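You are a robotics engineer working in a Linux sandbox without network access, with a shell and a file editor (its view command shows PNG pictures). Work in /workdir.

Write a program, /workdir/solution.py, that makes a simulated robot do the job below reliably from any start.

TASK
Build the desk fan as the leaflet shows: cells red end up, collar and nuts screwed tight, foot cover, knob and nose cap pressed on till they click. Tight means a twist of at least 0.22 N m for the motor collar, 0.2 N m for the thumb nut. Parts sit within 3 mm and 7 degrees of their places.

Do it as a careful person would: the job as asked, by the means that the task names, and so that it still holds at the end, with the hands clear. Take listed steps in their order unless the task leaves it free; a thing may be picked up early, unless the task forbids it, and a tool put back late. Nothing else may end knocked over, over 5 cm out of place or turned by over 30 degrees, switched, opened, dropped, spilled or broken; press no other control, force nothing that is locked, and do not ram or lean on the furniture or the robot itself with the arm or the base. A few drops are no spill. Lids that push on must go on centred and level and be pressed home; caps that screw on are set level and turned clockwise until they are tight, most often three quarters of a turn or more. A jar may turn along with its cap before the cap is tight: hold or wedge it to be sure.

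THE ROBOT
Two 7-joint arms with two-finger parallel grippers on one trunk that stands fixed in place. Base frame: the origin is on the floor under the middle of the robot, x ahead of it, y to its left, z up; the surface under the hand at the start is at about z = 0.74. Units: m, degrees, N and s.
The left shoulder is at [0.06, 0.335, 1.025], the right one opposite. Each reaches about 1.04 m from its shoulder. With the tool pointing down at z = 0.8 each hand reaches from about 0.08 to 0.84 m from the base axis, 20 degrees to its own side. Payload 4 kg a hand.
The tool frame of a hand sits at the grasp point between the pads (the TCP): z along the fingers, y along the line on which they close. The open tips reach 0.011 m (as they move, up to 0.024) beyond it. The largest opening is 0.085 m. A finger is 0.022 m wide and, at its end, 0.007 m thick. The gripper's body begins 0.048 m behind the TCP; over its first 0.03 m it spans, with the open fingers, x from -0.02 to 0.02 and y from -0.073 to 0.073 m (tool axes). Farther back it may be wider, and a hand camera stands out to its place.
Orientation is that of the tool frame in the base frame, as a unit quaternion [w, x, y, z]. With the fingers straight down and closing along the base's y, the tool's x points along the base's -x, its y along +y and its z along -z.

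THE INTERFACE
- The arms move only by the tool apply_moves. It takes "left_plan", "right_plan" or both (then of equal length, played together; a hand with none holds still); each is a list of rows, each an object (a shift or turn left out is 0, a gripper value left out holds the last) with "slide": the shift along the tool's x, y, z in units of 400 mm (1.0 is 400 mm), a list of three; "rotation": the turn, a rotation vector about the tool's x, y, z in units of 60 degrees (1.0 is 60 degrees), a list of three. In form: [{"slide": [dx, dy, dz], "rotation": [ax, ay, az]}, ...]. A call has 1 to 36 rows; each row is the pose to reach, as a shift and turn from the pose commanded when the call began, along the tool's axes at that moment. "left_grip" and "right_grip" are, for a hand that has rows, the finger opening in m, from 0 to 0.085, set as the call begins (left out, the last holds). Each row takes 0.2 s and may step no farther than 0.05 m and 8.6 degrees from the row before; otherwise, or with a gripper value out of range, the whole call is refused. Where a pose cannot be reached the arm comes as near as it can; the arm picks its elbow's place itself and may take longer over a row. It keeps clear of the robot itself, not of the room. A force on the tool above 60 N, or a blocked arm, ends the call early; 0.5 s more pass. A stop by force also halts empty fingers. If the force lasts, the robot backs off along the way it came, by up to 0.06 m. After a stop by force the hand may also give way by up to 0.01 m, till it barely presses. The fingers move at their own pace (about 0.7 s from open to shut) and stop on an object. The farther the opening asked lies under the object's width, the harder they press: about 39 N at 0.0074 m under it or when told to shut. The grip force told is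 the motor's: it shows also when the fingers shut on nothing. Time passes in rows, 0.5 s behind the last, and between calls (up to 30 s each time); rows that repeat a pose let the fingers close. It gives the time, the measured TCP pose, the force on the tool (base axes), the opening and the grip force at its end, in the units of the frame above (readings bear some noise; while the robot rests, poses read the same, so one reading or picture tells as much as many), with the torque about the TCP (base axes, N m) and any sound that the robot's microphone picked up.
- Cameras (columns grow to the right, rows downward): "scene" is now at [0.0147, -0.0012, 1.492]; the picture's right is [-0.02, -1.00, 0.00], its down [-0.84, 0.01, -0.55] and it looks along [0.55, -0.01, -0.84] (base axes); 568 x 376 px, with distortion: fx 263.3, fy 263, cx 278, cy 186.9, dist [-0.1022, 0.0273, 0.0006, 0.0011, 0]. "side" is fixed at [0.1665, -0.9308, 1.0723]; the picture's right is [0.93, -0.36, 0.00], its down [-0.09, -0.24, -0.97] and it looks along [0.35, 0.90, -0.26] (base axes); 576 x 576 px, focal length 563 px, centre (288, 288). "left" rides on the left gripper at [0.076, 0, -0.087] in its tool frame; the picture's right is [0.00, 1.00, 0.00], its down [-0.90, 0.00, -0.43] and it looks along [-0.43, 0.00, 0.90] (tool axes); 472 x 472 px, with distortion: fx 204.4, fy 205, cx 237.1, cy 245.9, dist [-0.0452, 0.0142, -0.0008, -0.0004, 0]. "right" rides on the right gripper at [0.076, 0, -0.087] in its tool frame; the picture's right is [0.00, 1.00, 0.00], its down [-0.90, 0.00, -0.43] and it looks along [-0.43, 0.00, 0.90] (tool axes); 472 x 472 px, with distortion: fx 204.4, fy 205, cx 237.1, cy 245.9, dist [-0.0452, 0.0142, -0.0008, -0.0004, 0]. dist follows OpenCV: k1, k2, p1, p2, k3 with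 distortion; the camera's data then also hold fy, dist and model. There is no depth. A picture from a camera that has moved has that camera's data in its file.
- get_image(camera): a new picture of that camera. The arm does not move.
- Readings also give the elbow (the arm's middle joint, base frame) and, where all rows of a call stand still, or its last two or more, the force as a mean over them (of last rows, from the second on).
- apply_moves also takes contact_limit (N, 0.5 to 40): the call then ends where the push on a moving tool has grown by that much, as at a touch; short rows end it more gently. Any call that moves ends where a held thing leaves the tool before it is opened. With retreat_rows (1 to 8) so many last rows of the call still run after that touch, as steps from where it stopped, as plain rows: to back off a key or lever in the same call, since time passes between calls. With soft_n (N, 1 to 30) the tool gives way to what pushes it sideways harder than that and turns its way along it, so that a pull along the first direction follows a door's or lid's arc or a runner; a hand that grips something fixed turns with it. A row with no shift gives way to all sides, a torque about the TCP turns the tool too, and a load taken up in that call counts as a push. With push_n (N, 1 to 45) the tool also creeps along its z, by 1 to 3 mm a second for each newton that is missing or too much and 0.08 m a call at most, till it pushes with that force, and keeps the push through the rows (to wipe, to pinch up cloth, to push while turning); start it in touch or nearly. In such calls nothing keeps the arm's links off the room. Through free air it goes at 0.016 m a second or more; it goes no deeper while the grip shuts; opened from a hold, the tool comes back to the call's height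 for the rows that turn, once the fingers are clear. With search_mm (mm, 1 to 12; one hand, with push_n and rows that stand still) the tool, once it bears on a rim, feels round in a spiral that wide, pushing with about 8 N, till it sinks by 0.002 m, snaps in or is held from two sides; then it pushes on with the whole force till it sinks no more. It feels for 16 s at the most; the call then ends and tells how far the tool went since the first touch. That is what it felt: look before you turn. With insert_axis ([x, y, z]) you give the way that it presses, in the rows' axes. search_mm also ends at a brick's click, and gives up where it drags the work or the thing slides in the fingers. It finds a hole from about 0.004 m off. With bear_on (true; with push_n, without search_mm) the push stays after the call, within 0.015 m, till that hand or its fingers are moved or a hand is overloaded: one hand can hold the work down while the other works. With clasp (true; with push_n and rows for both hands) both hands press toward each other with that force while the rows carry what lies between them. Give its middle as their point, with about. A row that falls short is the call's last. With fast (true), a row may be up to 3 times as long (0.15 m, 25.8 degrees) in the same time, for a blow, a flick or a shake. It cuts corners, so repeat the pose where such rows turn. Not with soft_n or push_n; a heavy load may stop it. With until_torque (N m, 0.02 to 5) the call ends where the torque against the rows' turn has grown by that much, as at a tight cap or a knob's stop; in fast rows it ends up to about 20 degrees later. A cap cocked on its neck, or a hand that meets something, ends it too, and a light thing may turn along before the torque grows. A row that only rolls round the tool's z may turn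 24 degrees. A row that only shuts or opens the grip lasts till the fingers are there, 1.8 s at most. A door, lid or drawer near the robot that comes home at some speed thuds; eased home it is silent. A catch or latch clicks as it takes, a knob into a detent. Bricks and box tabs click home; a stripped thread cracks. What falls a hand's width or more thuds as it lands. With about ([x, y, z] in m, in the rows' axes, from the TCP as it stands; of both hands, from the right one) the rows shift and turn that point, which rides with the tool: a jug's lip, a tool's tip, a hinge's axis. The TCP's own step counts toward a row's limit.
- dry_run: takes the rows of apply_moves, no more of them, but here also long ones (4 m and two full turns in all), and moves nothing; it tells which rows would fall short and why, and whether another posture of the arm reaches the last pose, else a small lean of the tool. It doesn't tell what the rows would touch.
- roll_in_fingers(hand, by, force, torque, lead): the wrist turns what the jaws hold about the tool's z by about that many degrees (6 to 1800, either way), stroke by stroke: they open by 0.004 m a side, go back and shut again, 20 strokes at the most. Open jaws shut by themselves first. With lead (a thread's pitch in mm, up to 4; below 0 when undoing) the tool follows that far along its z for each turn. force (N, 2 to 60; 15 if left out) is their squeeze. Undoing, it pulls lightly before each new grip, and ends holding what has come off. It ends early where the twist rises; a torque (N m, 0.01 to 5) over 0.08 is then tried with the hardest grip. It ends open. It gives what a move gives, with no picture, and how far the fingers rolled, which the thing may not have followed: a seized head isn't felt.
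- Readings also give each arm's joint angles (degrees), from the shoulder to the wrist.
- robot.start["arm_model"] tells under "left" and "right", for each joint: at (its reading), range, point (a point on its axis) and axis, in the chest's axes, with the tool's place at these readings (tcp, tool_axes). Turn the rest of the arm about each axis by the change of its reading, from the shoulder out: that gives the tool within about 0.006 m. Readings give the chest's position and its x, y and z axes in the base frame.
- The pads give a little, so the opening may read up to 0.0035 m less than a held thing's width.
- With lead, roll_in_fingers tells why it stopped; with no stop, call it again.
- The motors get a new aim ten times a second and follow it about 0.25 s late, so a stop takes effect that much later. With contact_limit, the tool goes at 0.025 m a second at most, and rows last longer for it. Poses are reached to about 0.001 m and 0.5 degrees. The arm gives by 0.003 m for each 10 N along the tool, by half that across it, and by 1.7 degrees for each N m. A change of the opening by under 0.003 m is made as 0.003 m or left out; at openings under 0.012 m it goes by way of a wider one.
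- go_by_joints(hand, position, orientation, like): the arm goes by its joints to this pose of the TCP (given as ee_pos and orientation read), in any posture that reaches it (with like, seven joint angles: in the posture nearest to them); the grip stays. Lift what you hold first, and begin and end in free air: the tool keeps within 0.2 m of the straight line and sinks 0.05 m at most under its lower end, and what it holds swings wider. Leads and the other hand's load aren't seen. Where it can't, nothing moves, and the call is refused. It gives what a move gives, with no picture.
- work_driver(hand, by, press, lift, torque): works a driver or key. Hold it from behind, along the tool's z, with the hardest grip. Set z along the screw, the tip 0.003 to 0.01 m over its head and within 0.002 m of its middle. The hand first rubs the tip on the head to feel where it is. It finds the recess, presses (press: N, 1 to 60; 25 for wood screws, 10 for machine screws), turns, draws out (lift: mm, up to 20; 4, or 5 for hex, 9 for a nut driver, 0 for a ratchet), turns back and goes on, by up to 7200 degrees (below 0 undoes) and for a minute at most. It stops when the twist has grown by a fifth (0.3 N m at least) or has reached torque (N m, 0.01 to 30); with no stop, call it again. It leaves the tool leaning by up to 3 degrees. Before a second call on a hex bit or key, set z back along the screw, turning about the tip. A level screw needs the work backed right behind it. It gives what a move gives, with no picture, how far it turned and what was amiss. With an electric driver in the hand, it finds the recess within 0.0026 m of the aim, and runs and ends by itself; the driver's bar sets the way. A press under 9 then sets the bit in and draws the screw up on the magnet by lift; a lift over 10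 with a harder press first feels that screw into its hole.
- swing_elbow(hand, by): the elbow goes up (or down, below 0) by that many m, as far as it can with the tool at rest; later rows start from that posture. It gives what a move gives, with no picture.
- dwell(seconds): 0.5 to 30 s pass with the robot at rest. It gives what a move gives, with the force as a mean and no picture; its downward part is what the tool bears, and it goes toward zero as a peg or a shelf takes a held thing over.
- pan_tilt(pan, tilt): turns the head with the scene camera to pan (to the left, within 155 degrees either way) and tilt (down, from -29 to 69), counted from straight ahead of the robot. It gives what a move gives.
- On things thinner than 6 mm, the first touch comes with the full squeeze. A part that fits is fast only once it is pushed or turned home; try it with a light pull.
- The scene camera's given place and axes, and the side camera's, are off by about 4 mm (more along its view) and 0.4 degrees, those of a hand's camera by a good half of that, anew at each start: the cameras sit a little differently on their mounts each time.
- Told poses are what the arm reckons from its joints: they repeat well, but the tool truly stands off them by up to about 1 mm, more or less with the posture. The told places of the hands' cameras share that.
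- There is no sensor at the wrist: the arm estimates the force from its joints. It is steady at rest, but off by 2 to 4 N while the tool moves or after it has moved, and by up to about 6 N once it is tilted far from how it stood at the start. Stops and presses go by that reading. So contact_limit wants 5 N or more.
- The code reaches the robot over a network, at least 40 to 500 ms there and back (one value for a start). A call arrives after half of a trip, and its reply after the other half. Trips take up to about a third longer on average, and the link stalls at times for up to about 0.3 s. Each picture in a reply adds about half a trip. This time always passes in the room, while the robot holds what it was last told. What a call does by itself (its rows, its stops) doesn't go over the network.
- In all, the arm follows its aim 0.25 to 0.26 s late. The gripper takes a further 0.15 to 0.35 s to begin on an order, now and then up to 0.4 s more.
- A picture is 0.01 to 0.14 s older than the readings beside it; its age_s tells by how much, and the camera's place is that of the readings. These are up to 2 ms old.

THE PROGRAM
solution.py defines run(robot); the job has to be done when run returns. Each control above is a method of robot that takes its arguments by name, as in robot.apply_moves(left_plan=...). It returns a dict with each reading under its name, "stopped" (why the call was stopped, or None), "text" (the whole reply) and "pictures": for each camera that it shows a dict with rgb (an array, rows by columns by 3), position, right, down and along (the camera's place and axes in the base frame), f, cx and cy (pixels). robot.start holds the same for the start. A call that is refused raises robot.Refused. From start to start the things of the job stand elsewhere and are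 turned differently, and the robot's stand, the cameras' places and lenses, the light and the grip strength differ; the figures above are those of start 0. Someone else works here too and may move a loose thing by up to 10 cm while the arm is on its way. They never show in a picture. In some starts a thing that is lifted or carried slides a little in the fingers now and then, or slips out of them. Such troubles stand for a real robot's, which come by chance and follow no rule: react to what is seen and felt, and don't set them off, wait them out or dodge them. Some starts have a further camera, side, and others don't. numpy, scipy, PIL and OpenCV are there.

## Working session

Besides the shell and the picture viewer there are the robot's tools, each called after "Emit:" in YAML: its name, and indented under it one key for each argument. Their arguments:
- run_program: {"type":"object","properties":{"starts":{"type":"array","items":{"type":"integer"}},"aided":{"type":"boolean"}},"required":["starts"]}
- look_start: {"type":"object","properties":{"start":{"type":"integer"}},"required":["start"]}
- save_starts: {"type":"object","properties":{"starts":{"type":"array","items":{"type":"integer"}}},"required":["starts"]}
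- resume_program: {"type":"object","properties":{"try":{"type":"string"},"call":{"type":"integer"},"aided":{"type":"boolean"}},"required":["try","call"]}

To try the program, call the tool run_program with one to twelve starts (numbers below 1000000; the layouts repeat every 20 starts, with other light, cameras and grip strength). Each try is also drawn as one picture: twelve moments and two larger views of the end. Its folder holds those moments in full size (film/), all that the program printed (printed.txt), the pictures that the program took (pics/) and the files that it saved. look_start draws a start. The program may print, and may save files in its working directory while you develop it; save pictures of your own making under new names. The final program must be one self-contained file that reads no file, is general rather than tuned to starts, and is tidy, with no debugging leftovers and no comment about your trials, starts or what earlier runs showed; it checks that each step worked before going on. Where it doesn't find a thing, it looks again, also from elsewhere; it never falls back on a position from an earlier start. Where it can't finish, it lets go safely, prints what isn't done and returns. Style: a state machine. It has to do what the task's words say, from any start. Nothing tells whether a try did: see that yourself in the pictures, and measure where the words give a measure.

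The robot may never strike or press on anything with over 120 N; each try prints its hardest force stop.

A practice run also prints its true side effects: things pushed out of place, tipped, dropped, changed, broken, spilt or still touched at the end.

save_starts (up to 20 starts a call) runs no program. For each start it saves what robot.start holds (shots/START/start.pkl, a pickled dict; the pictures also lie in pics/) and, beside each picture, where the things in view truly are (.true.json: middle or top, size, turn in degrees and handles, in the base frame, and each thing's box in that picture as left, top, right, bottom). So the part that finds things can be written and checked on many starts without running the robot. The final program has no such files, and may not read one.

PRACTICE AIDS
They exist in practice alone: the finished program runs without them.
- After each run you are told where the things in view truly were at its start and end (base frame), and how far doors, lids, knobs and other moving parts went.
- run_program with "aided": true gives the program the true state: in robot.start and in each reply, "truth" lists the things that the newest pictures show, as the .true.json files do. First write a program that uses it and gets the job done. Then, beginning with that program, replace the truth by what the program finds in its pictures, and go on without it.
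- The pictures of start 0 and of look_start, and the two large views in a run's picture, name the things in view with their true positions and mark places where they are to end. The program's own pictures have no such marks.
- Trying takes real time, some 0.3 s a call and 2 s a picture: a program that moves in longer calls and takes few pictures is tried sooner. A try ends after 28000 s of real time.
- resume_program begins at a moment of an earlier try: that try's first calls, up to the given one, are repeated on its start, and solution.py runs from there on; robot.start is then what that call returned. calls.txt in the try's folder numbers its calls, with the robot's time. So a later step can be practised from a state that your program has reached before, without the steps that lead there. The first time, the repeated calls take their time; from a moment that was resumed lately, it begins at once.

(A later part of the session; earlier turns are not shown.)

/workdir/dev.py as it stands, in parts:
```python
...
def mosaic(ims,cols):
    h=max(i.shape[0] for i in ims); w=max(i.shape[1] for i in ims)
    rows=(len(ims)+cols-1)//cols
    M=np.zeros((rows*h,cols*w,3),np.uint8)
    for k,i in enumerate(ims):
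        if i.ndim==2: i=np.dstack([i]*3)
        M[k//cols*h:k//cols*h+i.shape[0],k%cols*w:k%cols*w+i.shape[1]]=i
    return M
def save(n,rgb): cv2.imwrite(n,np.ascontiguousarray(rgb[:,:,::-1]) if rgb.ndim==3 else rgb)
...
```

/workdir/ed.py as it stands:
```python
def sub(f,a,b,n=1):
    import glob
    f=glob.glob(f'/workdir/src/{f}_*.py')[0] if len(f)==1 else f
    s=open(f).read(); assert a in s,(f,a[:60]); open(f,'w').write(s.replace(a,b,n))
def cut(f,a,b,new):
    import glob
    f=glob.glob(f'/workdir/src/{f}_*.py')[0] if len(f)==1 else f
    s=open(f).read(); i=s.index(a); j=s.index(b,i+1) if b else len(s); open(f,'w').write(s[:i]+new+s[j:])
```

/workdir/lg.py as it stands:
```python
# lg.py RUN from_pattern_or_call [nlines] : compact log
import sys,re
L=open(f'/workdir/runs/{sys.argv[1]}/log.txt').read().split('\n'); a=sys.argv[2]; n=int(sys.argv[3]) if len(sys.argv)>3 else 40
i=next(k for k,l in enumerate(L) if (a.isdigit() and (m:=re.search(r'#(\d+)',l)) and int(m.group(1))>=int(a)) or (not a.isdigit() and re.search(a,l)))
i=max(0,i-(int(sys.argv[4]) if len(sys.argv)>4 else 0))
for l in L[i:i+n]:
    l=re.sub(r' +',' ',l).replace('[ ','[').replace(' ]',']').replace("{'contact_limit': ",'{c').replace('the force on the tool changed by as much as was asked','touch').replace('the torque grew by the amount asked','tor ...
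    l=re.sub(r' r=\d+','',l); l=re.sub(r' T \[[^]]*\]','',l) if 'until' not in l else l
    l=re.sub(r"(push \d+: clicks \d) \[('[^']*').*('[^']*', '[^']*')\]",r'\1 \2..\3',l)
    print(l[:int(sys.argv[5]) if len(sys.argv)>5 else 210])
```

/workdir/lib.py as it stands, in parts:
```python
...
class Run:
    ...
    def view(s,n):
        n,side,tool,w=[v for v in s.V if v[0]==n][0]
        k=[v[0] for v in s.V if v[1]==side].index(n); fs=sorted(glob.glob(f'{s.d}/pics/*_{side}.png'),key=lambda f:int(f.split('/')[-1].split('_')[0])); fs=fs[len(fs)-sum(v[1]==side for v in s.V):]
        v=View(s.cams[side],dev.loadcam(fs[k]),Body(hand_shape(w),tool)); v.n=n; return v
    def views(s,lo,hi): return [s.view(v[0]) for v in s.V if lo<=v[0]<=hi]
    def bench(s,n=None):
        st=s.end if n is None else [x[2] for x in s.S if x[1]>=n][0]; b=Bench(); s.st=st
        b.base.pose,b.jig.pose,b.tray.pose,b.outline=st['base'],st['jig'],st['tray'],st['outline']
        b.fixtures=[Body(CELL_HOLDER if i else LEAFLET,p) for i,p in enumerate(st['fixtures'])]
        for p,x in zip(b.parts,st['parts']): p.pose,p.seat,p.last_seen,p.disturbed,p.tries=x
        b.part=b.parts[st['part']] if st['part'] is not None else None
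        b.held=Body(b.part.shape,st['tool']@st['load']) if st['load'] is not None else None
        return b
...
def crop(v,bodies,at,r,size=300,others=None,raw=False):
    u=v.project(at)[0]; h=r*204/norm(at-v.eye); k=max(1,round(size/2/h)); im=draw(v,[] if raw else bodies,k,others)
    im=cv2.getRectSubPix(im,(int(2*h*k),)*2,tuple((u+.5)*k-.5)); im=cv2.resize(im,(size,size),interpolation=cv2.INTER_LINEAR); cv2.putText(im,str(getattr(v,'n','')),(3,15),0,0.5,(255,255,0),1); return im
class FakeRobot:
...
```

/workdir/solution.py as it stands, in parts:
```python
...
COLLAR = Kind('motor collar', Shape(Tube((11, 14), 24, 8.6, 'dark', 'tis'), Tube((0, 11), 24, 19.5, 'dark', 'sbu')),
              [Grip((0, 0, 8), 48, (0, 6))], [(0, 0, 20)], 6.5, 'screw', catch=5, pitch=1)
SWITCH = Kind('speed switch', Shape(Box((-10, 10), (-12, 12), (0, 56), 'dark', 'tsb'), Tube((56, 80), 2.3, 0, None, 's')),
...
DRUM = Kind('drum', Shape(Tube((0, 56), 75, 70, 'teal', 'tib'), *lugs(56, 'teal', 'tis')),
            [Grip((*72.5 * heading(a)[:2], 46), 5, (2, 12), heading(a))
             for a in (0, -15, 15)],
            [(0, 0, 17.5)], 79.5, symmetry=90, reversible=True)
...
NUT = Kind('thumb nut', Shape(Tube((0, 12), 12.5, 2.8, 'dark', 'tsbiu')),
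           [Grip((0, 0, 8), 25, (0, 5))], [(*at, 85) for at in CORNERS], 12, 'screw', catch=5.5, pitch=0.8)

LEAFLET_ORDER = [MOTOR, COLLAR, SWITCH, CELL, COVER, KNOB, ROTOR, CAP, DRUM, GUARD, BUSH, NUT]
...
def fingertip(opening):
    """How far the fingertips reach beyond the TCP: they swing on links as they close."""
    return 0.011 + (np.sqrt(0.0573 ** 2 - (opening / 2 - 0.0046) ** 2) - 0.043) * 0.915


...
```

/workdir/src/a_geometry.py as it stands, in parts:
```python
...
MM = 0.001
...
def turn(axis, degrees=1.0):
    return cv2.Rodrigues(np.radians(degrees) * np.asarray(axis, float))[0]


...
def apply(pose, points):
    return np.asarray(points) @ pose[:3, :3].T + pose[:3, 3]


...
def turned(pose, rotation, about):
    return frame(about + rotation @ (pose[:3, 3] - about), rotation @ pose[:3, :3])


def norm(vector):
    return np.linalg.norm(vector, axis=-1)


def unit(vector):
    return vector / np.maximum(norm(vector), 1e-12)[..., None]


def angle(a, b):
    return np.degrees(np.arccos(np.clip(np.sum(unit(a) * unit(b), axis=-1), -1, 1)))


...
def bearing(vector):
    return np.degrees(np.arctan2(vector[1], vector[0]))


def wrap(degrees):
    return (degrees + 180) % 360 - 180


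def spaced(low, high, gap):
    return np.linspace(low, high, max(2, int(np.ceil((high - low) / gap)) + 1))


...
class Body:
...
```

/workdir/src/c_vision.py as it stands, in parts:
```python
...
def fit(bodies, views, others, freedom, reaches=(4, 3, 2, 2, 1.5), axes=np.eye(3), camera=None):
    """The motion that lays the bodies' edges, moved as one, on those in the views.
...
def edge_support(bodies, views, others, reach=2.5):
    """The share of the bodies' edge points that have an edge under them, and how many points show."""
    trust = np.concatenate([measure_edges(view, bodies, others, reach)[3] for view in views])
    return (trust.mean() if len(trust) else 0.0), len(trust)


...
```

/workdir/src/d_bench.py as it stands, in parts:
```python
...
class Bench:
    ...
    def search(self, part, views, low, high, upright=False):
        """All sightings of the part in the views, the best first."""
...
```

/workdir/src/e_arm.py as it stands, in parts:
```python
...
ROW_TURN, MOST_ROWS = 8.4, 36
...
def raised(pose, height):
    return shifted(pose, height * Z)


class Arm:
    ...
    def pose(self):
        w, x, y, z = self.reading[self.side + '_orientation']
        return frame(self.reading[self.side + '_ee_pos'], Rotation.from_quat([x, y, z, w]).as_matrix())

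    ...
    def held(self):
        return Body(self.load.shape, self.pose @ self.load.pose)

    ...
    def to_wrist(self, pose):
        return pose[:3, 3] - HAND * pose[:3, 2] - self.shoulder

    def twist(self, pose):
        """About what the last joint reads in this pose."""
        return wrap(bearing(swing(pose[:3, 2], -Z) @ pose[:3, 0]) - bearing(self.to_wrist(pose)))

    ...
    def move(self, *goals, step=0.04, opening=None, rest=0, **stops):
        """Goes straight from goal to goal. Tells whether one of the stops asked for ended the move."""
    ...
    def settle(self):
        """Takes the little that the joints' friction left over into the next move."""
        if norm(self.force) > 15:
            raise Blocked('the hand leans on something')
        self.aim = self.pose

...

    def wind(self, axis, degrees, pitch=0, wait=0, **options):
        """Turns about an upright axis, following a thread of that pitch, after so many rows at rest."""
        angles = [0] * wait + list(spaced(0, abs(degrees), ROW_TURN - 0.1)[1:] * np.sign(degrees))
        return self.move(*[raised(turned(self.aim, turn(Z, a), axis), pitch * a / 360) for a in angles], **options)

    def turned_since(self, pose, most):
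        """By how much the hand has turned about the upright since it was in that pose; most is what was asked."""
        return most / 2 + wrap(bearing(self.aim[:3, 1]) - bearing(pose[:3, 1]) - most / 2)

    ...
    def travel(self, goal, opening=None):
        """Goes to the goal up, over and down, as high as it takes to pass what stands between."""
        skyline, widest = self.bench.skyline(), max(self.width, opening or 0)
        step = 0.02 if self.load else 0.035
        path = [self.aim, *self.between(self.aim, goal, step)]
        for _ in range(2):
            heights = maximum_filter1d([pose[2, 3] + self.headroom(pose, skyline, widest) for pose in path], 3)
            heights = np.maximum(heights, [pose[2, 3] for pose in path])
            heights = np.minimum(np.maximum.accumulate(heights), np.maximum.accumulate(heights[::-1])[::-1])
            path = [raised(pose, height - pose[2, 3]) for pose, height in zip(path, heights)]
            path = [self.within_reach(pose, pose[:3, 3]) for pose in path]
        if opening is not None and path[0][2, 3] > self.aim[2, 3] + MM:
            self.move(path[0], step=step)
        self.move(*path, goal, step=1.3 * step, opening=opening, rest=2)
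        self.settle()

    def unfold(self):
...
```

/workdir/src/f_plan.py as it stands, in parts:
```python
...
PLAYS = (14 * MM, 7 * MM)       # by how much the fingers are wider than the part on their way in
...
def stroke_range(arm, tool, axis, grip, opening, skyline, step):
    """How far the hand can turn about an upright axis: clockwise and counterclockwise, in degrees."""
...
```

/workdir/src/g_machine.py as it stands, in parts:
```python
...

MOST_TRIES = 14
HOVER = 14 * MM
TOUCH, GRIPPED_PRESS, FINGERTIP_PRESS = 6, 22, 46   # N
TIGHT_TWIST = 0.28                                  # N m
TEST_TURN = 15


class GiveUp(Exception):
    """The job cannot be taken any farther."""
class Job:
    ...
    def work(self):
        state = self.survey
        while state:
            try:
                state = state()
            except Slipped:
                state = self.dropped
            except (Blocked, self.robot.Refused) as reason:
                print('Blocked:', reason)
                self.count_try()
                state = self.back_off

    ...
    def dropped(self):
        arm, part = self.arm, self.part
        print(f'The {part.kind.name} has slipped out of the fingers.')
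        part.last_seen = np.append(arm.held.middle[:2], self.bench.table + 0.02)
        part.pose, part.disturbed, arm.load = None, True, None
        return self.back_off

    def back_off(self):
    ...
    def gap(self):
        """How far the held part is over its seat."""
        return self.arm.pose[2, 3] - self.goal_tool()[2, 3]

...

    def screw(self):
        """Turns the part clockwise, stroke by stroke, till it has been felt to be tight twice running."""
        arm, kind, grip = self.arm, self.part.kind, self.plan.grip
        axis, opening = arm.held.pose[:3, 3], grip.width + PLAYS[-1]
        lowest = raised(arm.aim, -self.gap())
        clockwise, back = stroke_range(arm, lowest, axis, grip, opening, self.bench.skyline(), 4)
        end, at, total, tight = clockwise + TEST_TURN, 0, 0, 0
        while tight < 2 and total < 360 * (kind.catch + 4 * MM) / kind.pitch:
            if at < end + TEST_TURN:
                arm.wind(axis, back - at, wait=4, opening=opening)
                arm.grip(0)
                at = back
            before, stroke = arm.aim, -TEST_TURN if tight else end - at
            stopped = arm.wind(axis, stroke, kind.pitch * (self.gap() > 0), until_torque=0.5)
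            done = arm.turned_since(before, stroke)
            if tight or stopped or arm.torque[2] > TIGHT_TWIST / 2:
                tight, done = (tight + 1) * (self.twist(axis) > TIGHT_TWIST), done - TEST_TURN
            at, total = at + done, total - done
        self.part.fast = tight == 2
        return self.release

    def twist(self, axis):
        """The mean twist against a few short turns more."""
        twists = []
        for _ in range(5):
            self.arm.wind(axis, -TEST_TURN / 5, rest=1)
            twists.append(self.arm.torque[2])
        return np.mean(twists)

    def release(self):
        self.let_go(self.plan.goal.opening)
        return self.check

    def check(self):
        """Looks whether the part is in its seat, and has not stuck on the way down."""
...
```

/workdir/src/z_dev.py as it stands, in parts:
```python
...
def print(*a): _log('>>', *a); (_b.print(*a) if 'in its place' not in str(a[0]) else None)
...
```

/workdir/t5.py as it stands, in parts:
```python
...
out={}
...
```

```bash
cd /workdir; python lg.py 021_start4 'LOOK thumb' 22 0 330; grep -n 'out of reach' runs/021_start*/log.txt | awk -F: '{print $1}' | uniq -c; grep -m3 'out of reach' runs/021_start4/log.txt | cut -c1-500; ls runs/021_start4; cat runs/021_start4/printed.txt | head -20
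```

```text
LOOK thumb nut #423 t=920 
 locate thumb nut [432.4 -390.2 744.3] t0.1 y0 c0.81 e0.66 n159 h0 m0.53 TRUTH d=[-12.6 -131.2 0.3] tilt 0 yaw -91.0 z [0.744, 0.757]
MAKE_PLAN thumb nut #427 t=928 
 plan 0.5s right seat 0 cost 0.1 w25 tip [0. 0. 4.2] | lean 0 tw -7 op 39 fall 0.0 c 0.0 [432.4 -390.2 744.3] t0.1 y165 | lean 0 tw -2 op 39 fall 0.0 c 0.0 [551. -29. 824.7] t0.0 y-150
PICK thumb nut #427 t=928 
 still True [432.4 -390.1 744.3] t0.1 y165 c0.87 e0.55 n85 h0 m0.48 TRUTH d=[-12.6 -131.1 0.3] tilt 0 yaw -91.0 z [0.744, 0.757]
 #430 4 {c8} [432.4 -390.2 772.3] w 0.0387 F [-1.5, 0.4, -0.6] 
 load [-0.2 -0.3 20.1] [-0.1 0.2 -0.2] w 0.0249 [0.47 84.] TRUTH d=[-12.6 -130.8 0.3] tilt 0 yaw -91.0 z [0.744, 0.757]
CARRY thumb nut #433 t=938 
 load [-0.2 0.1 20.1] [-0.1 0.3 -0.2] w 0.0249 [0.55 85.] TRUTH d=[107.5 229. 107.4] tilt 0 yaw -91.0 z [0.744, 0.757]
 base [610.6 -88.8 739.5] 0.06 [0.55 1366.]
INSERT thumb nut #435 t=944 
 #437 6 {c6} [551.2 -29.6 858.1] w 0.0249 F [-1.9, -2.2, 1.9] row 5: touch
SCREW thumb nut #437 t=948 gap 5.5
 #438 15 {'until_torque': 0.5} [551.5 -29.9 858.1] w 0.0249 F [0.6, -4.3, -1.4] T [-0.04, -0.26, -0.04] right hand out of reach, approached as far as the arm can: row 6 (row 6: joint 7 at its end (1 is at the shoulder); short by 0.0 m and 10.0 degrees)
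 #439 10 {'until_torque': 0.5} [551.5 -29.9 858.1] w 0.0249 F [0.6, -4.3, -1.5] T [-0.04, -0.27, -0.04] right hand out of reach, approached as far as the arm can: row 1 (row 1: joint 7 at its end (1 is at the shoulder); short by 0.0 m and 8.0 degrees)
 #440 10 {'until_torque': 0.5} [550.2 -30. 857.9] w 0.0249 F [1.4, -3.1, -2.1] T [-0.01, -0.3, -0.07] right hand out of reach, approached as far as the arm can: row 1 (row 1: joint 7 at its end (1 is at the shoulder); short by 0.001 m and 8.0 degrees)
 #441 11 {'until_torque': 0.5} [550.2 -30. 857.9] w 0.0249 F [1.4, -2.9, -1.6] T [0.0, -0.3, -0.07] right hand out of reach, approached as far as the arm can: row 1 (row 1: joint 7 at its end (1 is at the shoulder); short by 0.0 m and 8.0 degrees)
 #442 10 {'until_torque': 0.5} [550.2 -30. 857.9] w 0.0249 F [1.3, -2.6, -1.7] T [0.04, -0.37, -0.06] right hand out of reach, approached as far as the arm can: row 1 (row 1: joint 7 at its end (1 is at the shoulder); short by 0.0 m and 8.0 degrees)
 #443 10 {'until_torque': 0.5} [550.2 -30. 857.9] w 0.0249 F [1.3, -2.6, -1.6] T [0.03, -0.37, -0.04] right hand out of reach, approached as far as the arm can: row 1 (row 1: joint 7 at its end (1 is at the shoulder); short by 0.0 m and 8.0 degrees)
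 #444 10 {'until_torque': 0.5} [550.2 -30. 857.9] w 0.0249 F [1.2, -2.6, -1.5] T [0.04, -0.4, -0.07] right hand out of reach, approached as far as the arm can: row 1 (row 1: joint 7 at its end (1 is at the shoulder); short by 0.0 m and 8.0 degrees)
 #445 10 {'until_torque': 0.5} [550.2 -30. 857.9] w 0.0249 F [1.2, -2.5, -1.5] T [0.04, -0.4, -0.08] right hand out of reach, approached as far as the arm can: row 1 (row 1: joint 7 at its end (1 is at the shoulder); short by 0.0 m and 8.0 degrees)
   5650 runs/021_start4/log.txt
      #438 15 {'until_torque': 0.5} [551.5 -29.9 858.1] w 0.0249 F [0.6, -4.3, -1.4] T [-0.04, -0.26, -0.04]   right hand out of reach, approached as far as the arm can: row 6 (row 6: joint 7 at its end (1 is at the shoulder); short by 0.0 m and 10.0 degrees)
      #439 10 {'until_torque': 0.5} [551.5 -29.9 858.1] w 0.0249 F [0.6, -4.3, -1.5] T [-0.04, -0.27, -0.04]   right hand out of reach, approached as far as the arm can: row 1 (row 1: joint 7 at its end (1 is at the shoulder); short by 0.0 m and 8.0 degrees)
      #440 10 {'until_torque': 0.5} [550.2 -30.  857.9] w 0.0249 F [1.4, -3.1, -2.1] T [-0.01, -0.3, -0.07]   right hand out of reach, approached as far as the arm can: row 1 (row 1: joint 7 at its end (1 is at the shoulder); short by 0.001 m and 8.0 degrees)
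calls.txt
film
film.png
log.txt
pics
printed.txt
solution.py
states.pkl
The foot cover has slid in the fingers.
Blocked: the arm fell short
```

```bash
cd /workdir; ls runs/021_start4/film | head -20; ls runs/021_start4/pics | tail -2; cat runs/021_start4/pics/$(ls runs/021_start4/pics | grep json | tail -1) 2>/dev/null | head -c 600; python - <<'E'
exec(open('lib.py').read())
r=Run('021_start4'); fr=FakeRobot(r); a=Arm(fr,'right',None)
for n,side,tool,w in r.V:
    if side=='right':
        o=a.to_wrist(tool); print(n,(o*1e3).round().astype(int),int(norm(o)*1e3),'tw',int(a.twist(tool)),'lean',int(angle(tool[:3,2],-Z)),end=' | ') if norm(o)<0.42 or abs(a.twist(tool))>110 else 0
E
```

```text
00_0s.png
01_138s.png
02_363s.png
03_690s.png
04_1165s.png
05_1763s.png
06_2663s.png
07_3445s.png
08_4231s.png
09_4938s.png
10_6065s.png
11_7206s.png
6056_right.json
6056_right.png
{"position": [0.6109, 0.0148, 0.946], "right": [0.5858, -0.8105, 0.0074], "down": [-0.737, -0.5288, 0.421], "along": [-0.3373, -0.252, -0.907], "f": 204.4, "cx": 237.1, "cy": 245.9, "fy": 205.0, "dist": [-0.0452, 0.0142, -0.0008, -0.0004, 0], "model": "radial", "age_s": 0.022}26 [282 130  62] 316 tw 0 lean 24 | 37 [317  20 176] 363 tw 0 lean 7 | 39 [ 323 -105  177] 382 tw 0 lean 6 | 41 [288  34  57] 295 tw 0 lean 22 | 59 [353  61  50] 361 tw 14 lean 26 | 61 [328  32  50] 333 tw 0 lean 24 | 104 [348  54  53] 356 tw 15 lean 26 | 106 [336  -9  57] 340 tw 0 lean 24 | 122 [318 176 119] 383 tw 0 lean 11 | 124 [281  62  61] 294 tw 16 lean 24 | 126 [337 -46  46] 343 tw 0 lean 23 | 142 [323 205 105] 396 tw 0 lean 12 | 144 [285  89  42] 301 tw 14 lean 26 | 147 [334 -85  45] 347 tw 0 lean 24 | 164 [317 149 106] 365 tw 0 lean 11 | 166 [281  46  58] 290 tw 15 lean 22 | 217 [288 -39  59] 296 tw 0 lean 18 | 219 [408 -54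  74] 418 tw 0 lean 7 | 243 [321 176 138] 390 tw 0 lean 12 | 245 [278  69  76] 296 tw 15 lean 26 | 269 [295  -3  60] 301 tw 0 lean 18 | 296 [343  47 101] 361 tw 16 lean 25 | 343 [273 -84  63] 292 tw 0 lean 10 | 345 [ 331 -100   69] 352 tw 0 lean 7 | 361 [316  88 105] 344 tw 16 lean 26 | 363 [290 -41  60] 299 tw 0 lean 8 | 366 [339 -47  69] 349 tw 0 lean 7 | 384 [288  44  63] 297 tw 0 lean 10 | 386 [350  55  68] 360 tw 0 lean 7 | 403 [396  28  90] 407 tw 12 lean 26 | 405 [293   4  69] 301 tw 0 lean 8 | 407 [344   4  69] 350 tw 0 lean 7 | 421 [356 136 130] 402 tw 0 lean 12 | 423 [303  35  60] 310 tw 14 lean 26 | 425 [285 -40  87] 300 tw 0 lean 1 | 427 [283 -42  77] 296 tw 0 lean 5 | 429 [371 -55  69] 381 tw -6 lean 0 | 432 [372 -56  57] 380 tw -6 lean 0 | 
```

View /workdir/runs/021_start4/film.png

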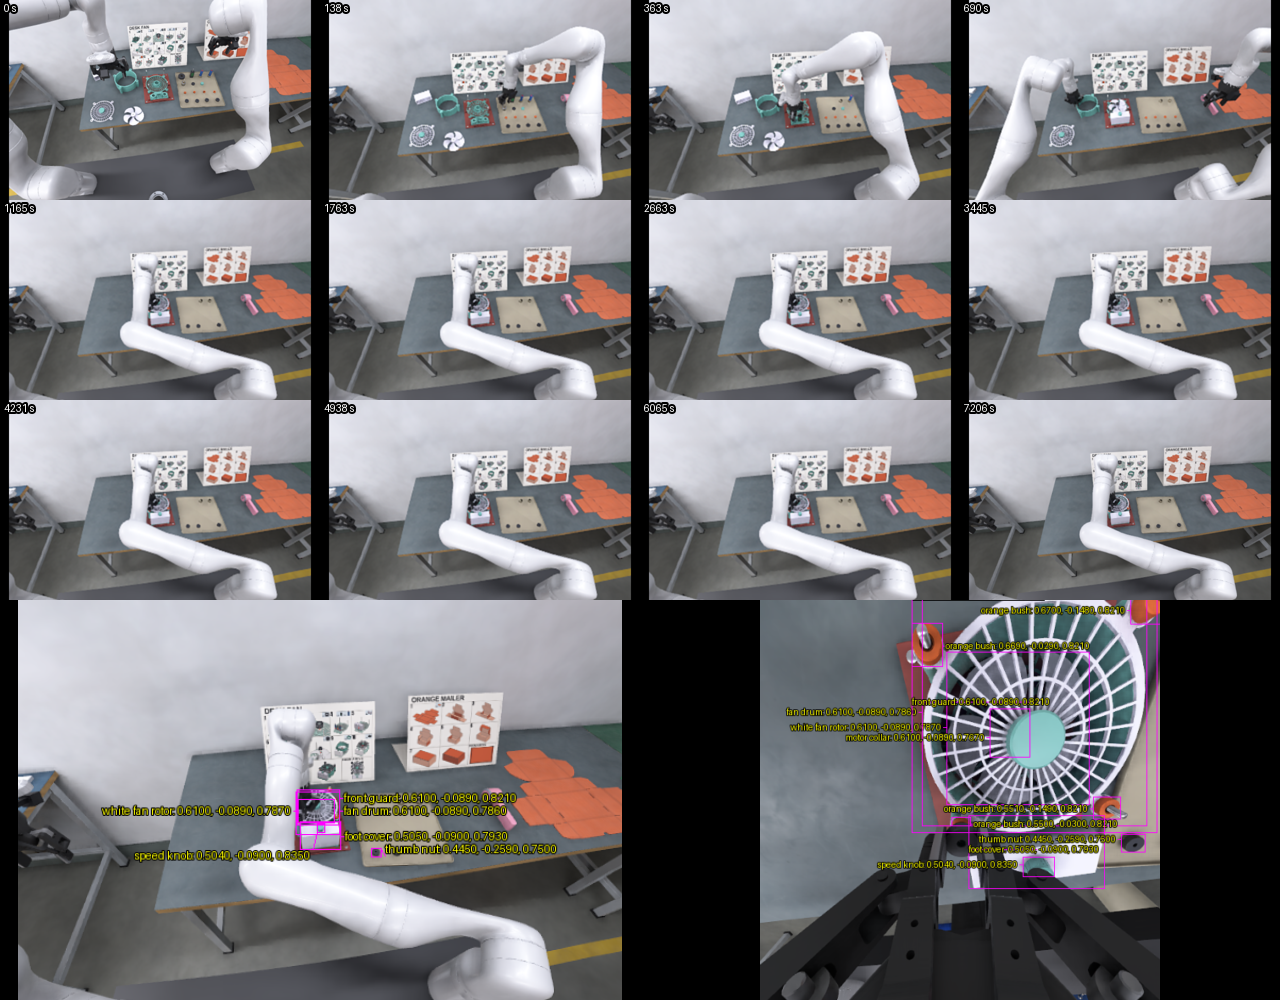

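```bash
cd /workdir; cat > /tmp/a.py <<'E'
exec(open('lib.py').read())
ims=[]
for name,lo,hi in (('021_start12',0,0),('021_start13',0,0),('021_start6',0,0)):
    r=Run(name); S=[s for s in r.S if s[0]=='look' and s[2]['part'] is not None and Bench().parts[s[2]['part']].kind is NUT][0]
    n=S[1]; b=r.bench(n+4)
    for v in r.views(n,n+12)[:4]:
        at=b.part.last_seen
        im=crop(v,[],at,0.022,300,raw=1); ims.append((255*(im/255.)**0.6).astype(np.uint8))
dev.save('v/a.png',dev.mosaic(ims,4))
E
python /tmp/a.py; grep -B1 -A3 'cell has slid' runs/021_start1/log.txt | cut -c1-200; ls runs/002*/pics | head -30
```

```text
   load [-0.  -0.2 14.8] [-0.1  0.2 -0.1] w 0.0178 [  0.49 110.  ] TRUTH d=[ 0.5  0.1 -1.8] tilt 0 yaw -4.0 z [0.785, 0.85]
>> The cell has slid in the fingers.
NEW_GOAL cell #135 t=338 r=591 
   plan 0.0s right seat 0 cost 0.1 w18 tip [-0.   0.2 38.9] | lean 0 tw 2 op 32 fall 0.0 c 0.0 [ 639.1 -513.6  743.2] t0.0 y165 | lean 0 tw 43 op 32 fall 0.0 c 0.1 [506.3 -53.  757.4] t0.0 y-105
CARRY cell #135 t=338 r=591 
000_left.json
000_left.png
000_right.json
000_right.png
000_scene.json
000_scene.png
000_side.json
000_side.png
003_left.json
003_left.png
006_left.json
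006_left.png
008_left.json
008_left.png
010_left.json
010_left.png
012_left.json
012_left.png
015_left.json
015_left.png
017_left.json
017_left.png
019_left.json
019_left.png
022_left.json
022_left.png
025_left.json
025_left.png
028_left.json
028_left.png
```

View /workdir/v/a.png

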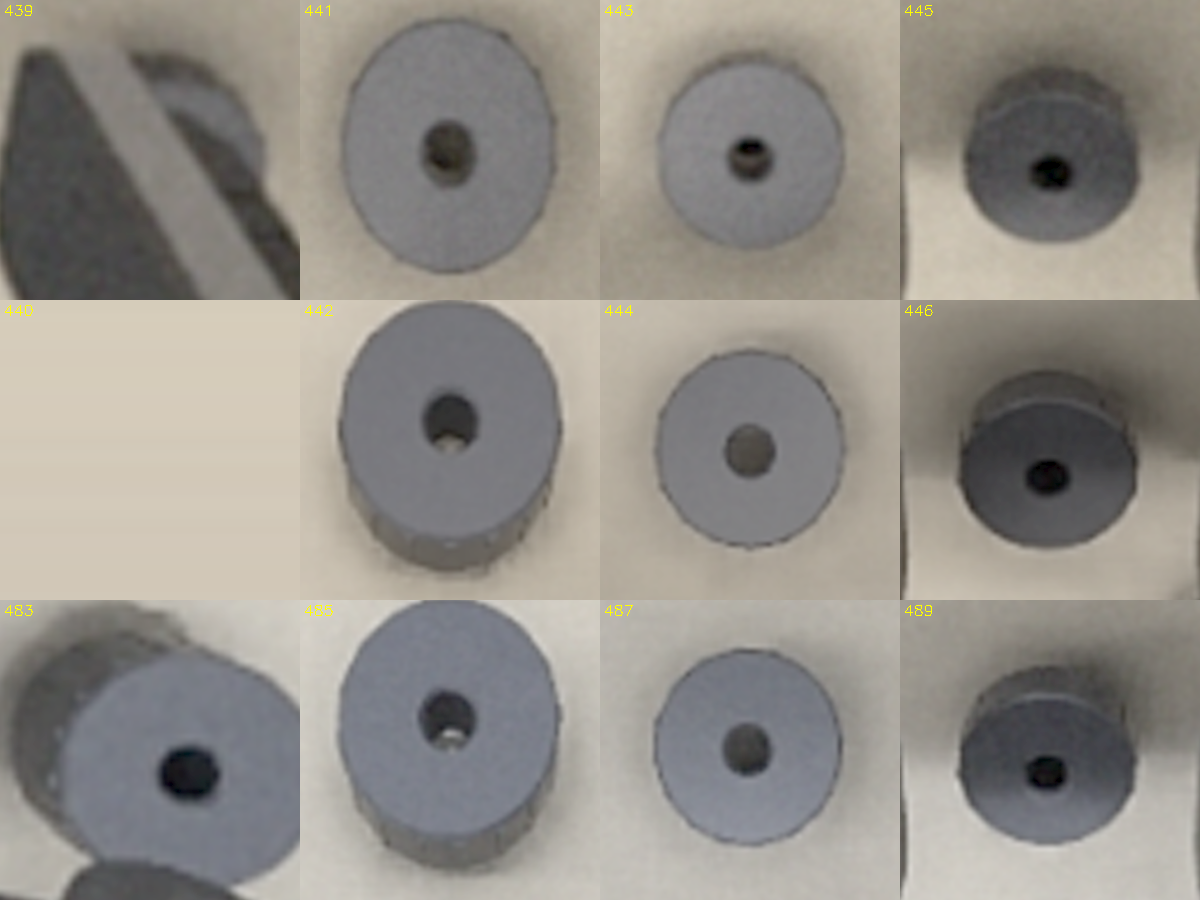

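```bash
cd /workdir; cp -r src src_021; cat > /tmp/e.py <<'E'
exec(open('/workdir/ed.py').read())
sub('b',"12, 'screw', catch=5.5, pitch=0.8)","12, 'screw',\n           reversible=True, catch=5.5, pitch=0.8)")
sub('b',"catch=5, pitch=1)","catch=5.5, pitch=1.8)")
sub('e',"""        self.move(*path, goal, step=1.3 * step, opening=opening, rest=2)
        self.settle()
""","""        corner = path[-1:] * 2 * int(path[-1][2, 3] > goal[2, 3] + MM)    # the arm lags, and would cut it
        self.move(*path, *corner, goal, step=1.3 * step, opening=opening, rest=2)
        self.settle()

    def raise_elbow(self):
        \"\"\"Brings the elbow back up if it has drifted to one side, where it costs the last joint its range.\"\"\"
        axis, elbow = unit(self.to_wrist(self.pose)), self.reading[self.side + '_elbow'] - self.shoulder
        spoke = elbow - (elbow @ axis) * axis
        droop = norm(spoke) * norm(axis[:2]) - spoke[2]
        if droop > 0.07 * norm(spoke):
            self.reading = self.robot.swing_elbow(hand=self.side, by=float(droop))
            self.aim = self.pose
""")
sub('e',"""        skyline, widest = self.bench.skyline(), max(self.width, opening or 0)
""","""        self.raise_elbow()
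        skyline, widest = self.bench.skyline(), max(self.width, opening or 0)
""")
cut('g',"    def screw(self):","    def release(self):",'''    def screw(self):
        """Turns the part clockwise, stroke by stroke, till it holds a twist that shows it to be tight."""
        arm, kind = self.arm, self.part.kind
        axis, opening = arm.held.pose[:3, 3], self.plan.grip.width + PLAYS[-1]
        height, (clockwise, back) = self.screwing_height(axis, opening)
        end, at, total = clockwise + TEST_TURN, 0, 0
        for _ in range(MOST_STROKES):
            before = arm.aim
            if arm.wind(axis, end - at, kind.pitch, until_torque=STOP_TWIST):
                arm.wind(axis, -TEST_TURN, rest=1)
            done = arm.turned_since(before, end - at)
            at, total = at + done, total - done
            self.part.fast = arm.untwist(axis, opening) > TIGHT_TWIST
            if self.part.fast or total > 360 * (kind.catch + 3 * MM) / kind.pitch:
                break
            if at < end + 2 * TEST_TURN:
                before = arm.aim
                arm.wind(axis, back - at)
                at += arm.turned_since(before, back - at)
            arm.move(raised(arm.aim, height - arm.aim[2, 3]))
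            arm.grip(0)
        return self.release

    def screwing_height(self, axis, opening):
        """The hand's height for a deep grip on the part once it is home, and how far the hand can turn there."""
        arm, grip, skyline = self.arm, self.plan.grip, self.bench.skyline()
        spare = grip.depth[1] - fingertip(grip.width) + apply(arm.load.pose, grip.centre)[2]
        choices = []
        for deeper in np.array([1, 0.5, 0]) * max(0, spare) * -arm.aim[2, 2]:
            tool = raised(arm.aim, -self.gap() - deeper)
            choices.append((tool[2, 3], stroke_range(arm, tool, axis, grip, opening, skyline, 4)))
        return next(choice for choice in choices if np.ptp(choice[1]) >= 0.7 * np.ptp(choices[-1][1]))

''')
sub('e',"""    def wind(self, axis, degrees, pitch=0, wait=0, **options):
        \"\"\"Turns about an upright axis, following a thread of that pitch, after so many rows at rest.\"\"\"
        angles = [0] * wait + list(spaced(0, abs(degrees), ROW_TURN - 0.1)[1:] * np.sign(degrees))
""","""    def wind(self, axis, degrees, pitch=0, **options):
        \"\"\"Turns about an upright axis, following a thread of that pitch.\"\"\"
        angles = spaced(0, abs(degrees), ROW_TURN - 0.1)[1:] * np.sign(degrees)
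""")
sub('e',"""    def turned_since(self""","""    def untwist(self, axis, opening):
        \"\"\"Opens the fingers and tells the twist about an upright axis that went with it.

        The reading's own error stays while the arm rests, and so drops out.
        \"\"\"
        force, torque = self.force, self.torque
        self.move(self.aim, opening=opening, rest=2)
        return (torque - self.torque + np.cross(self.pose[:3, 3] - axis, force - self.force))[2]

    def turned_since(self""")
sub('g',"""TIGHT_TWIST = 0.28                                  # N m
TEST_TURN = 15
""","""TIGHT_TWIST, STOP_TWIST = 0.26, 0.35                # N m
TEST_TURN, MOST_STROKES = 12, 90
""")
sub('g',"MOST_TRIES = 14\n","MOST_TRIES, MOST_SECONDS = 14, 4500\n")
sub('g',"""        while state:
            try:
""","""        while state:
            if self.arm.reading['time_s'] > MOST_SECONDS and not self.arm.load:
                raise GiveUp('the work takes too long')
            try:
""")
sub('g',"""        part.pose, part.disturbed, arm.load = None, True, None
        return self.back_off""","""        part.pose, part.disturbed, arm.load = None, True, None
        arm.grip(self.plan.grip.width + PLAYS[-1])
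        return self.back_off""")
E
python /tmp/e.py; cat t5.py | head -30; ls *.py
```

```text
exec(open('lib.py').read())
out={}
for run in ('014_start0','017_start2','017_start3','017_start7','017_start10'):
    r=Run(run)
    for i,(name,n,st) in enumerate(r.S):
        if name!='check': continue
        b=r.bench(n+1) if i<len(r.S)-1 else r.bench()
        part=b.parts[st['part']]
        vs=r.views(n,n+8)[:2]
        if part.pose is None: continue
        ss_=[b.sighting(part,raised(part.pose,h*MM),vs,LEANING) for h in (0,3,6)]
        s=max(ss_,key=lambda s:s.merit); off=(apply(s.pose,part.shape.middle)-part.middle)*1e3
        out.setdefault(part.kind.name,[]).append(f'{s.merit:.2f}/{norm(off[:2]):.1f}/{off[2]:.1f}')
for k,v in out.items(): print(k,*v)
cs.py
dev.py
e1.py
e2.py
e3.py
e4.py
e5.py
e6.py
e7.py
e8.py
ed.py
g1.py
g2.py
g3.py
g4.py
geo.py
lg.py
lib.py
ov.py
p1.py
p2.py
res.py
show.py
solution.py
t1.py
t2.py
t3.py
t4.py
t5.py
t6.py
xarm.py
xlib.py
```

```bash
cd /workdir; cat > t7.py <<'E'
# dataset of in-hand views with truth
exec(open('lib.py').read())
import re
D=[]
for d in sorted(glob.glob('runs/0[12]*/states.pkl')):
    name=d.split('/')[1]
    if name<'017' or name in('018_start1','020_start0'): continue
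    try: r=Run(name)
    except Exception as e: print(name,e); continue
    L=open(f'runs/{name}/log.txt').read().split('\n'); loads={}; st=None
    for l in L:
        m=re.match(r'([A-Z_]+) (.*?) #(\d+)',l)
        if m: st=(m.group(1).lower(),int(m.group(3)))
        if l.startswith('   load') and 'TRUTH' in l:
            loads[st]=(np.array([float(x) for x in re.search(r'd=\[(.*?)\]',l).group(1).split()])*1e-3,float(re.search(r'tilt (\S+)',l).group(1)),float(re.search(r'yaw (\S+)',l).group(1)))
    for i,(nm,n,s) in enumerate(r.S[:-1]):
        if nm not in('pick','carry') or (nm,n) not in loads or n>650: continue
        nx=r.S[i+1]
        if nx[2]['load'] is None: continue
        vs=[v for v in r.V if n<v[0]<=nx[1]]
        if not vs: continue
        vn,side,tool,w=vs[-1]; kind=Bench().parts[s['part']].kind
        mid=apply(tool@nx[2]['load'],kind.shape.middle); dd,tilt,yaw=loads[nm,n]
        prior=nx[2]['load'] if nm=='pick' else s['load']
        D.append(dict(run=name,state=nm,n=n,vn=vn,kind=kind.name,prior=prior,post=nx[2]['load'],tool=tool,truth=mid-dd,tilt=tilt,yaw=yaw))
pickle.dump(D,open('/tmp/inhand.pkl','wb')); print(len(D))
E
python t7.py; cat > t8.py <<'E'
exec(open('lib.py').read())
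D=[d for d in pickle.load(open('/tmp/inhand.pkl','rb')) if d['kind']=='drum' and d['state']=='pick']
for d in D:
    r=Run(d['run']); v=r.view(d['vn']); held=Body(DRUM.shape,d['tool']@d['prior'])
    g=min(DRUM.grips,key=lambda g:norm(apply(d['prior'],g.centre))); pinch=apply(held.pose,g.centre)
    axes=turn(Z,bearing(d['tool'][:3,1])-90); out=[]
    for a in (0,-2,2,-4,4,-6,6):
        b=Body(held.shape,turned(held.pose,turn(Z,a),pinch))
        b.pose=fit([b],[v],[],(2,0.8,0.1,0.3,0.3,2),axes=axes)@b.pose
        out.append((edge_support([b],[v],[])[0],a,(b.middle-d['truth'])*1e3,wrap(4*(bearing(b.pose[:3,0])-d['yaw']))/4))
    best=max(out,key=lambda o:o[0])
    print(d['run'],'old %.2f'%edge_support([held],[v],[])[0],((held.middle-d['truth'])*1e3).round(1),'new %.2f'%best[0],best[1],best[2].round(1),'%.1f'%best[3],' '.join('%.2f'%o[0] for o in out))
E
python t8.py
```

```text
646
017_start10 old 0.23 [-5.8 -0.4 -1.7] new 0.61 4 [-0.8 -1.2 -1.7] 0.5 0.27 0.16 0.60 0.13 0.61 0.11 0.12
017_start2 old 0.46 [ 0.4 -0.8 -0.8] new 0.66 -2 [-0.1 -0.2 -0.7] -0.1 0.66 0.66 0.35 0.19 0.17 0.17 0.11
017_start3 old 0.78 [-0.8 -1.7 -0.6] new 0.78 0 [-0.8 -1.7 -0.6] 0.2 0.78 0.43 0.40 0.27 0.19 0.18 0.14
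017_start7 old 0.74 [-0.7 -1.7 -1. ] new 0.74 0 [-0.7 -1.7 -1. ] 0.3 0.74 0.30 0.30 0.21 0.15 0.14 0.11
021_start1 old 0.37 [ 0.1 -2.5 -1.4] new 0.70 -2 [-1.1 -0.9 -1.4] -0.4 0.48 0.70 0.29 0.23 0.14 0.20 0.10
021_start11 old 0.65 [ 0.4 -0.2 -1.1] new 0.72 0 [ 0.3  0.1 -1.1] 0.0 0.72 0.44 0.37 0.22 0.17 0.13 0.12
021_start12 old 0.37 [ 2.2 -2.3 -1.5] new 0.71 -2 [ 0.2 -0.1 -1.5] -0.1 0.37 0.71 0.28 0.21 0.14 0.20 0.10
021_start13 old 0.29 [-2.9 -0.7 -0.8] new 0.32 2 [-0.7 -0.8 -0.7] -2.0 0.31 0.24 0.32 0.13 0.16 0.11 0.21
021_start14 old 0.33 [-2.2  0.4 -0.8] new 0.78 2 [ 0.1 -1.2 -0.8] -0.2 0.46 0.22 0.78 0.11 0.13 0.12 0.19
021_start15 old 0.25 [-5.  -1.8 -1.8] new 0.60 4 [-0.  -1.  -1.8] 0.0 0.26 0.18 0.44 0.14 0.60 0.13 0.20
021_start16 old 0.20 [-6.4 -0.8 -1.5] new 0.68 2 [-2.  -1.  -1.4] -0.3 0.26 0.19 0.68 0.14 0.65 0.13 0.14
021_start4 old 0.19 [ 3.5 -1.  -1. ] new 0.71 -2 [-0.2 -1.2 -1.1] 0.6 0.24 0.71 0.22 0.71 0.12 0.28 0.13
021_start6 old 0.32 [-2.9  0.6 -1.2] new 0.78 2 [-1.1 -1.  -1.2] 0.5 0.47 0.25 0.78 0.15 0.18 0.14 0.19
021_start8 old 0.29 [-2.7  0.3 -1.2] new 0.65 2 [-0.3 -0.5 -1.1] -0.2 0.56 0.27 0.65 0.18 0.18 0.15 0.22
```

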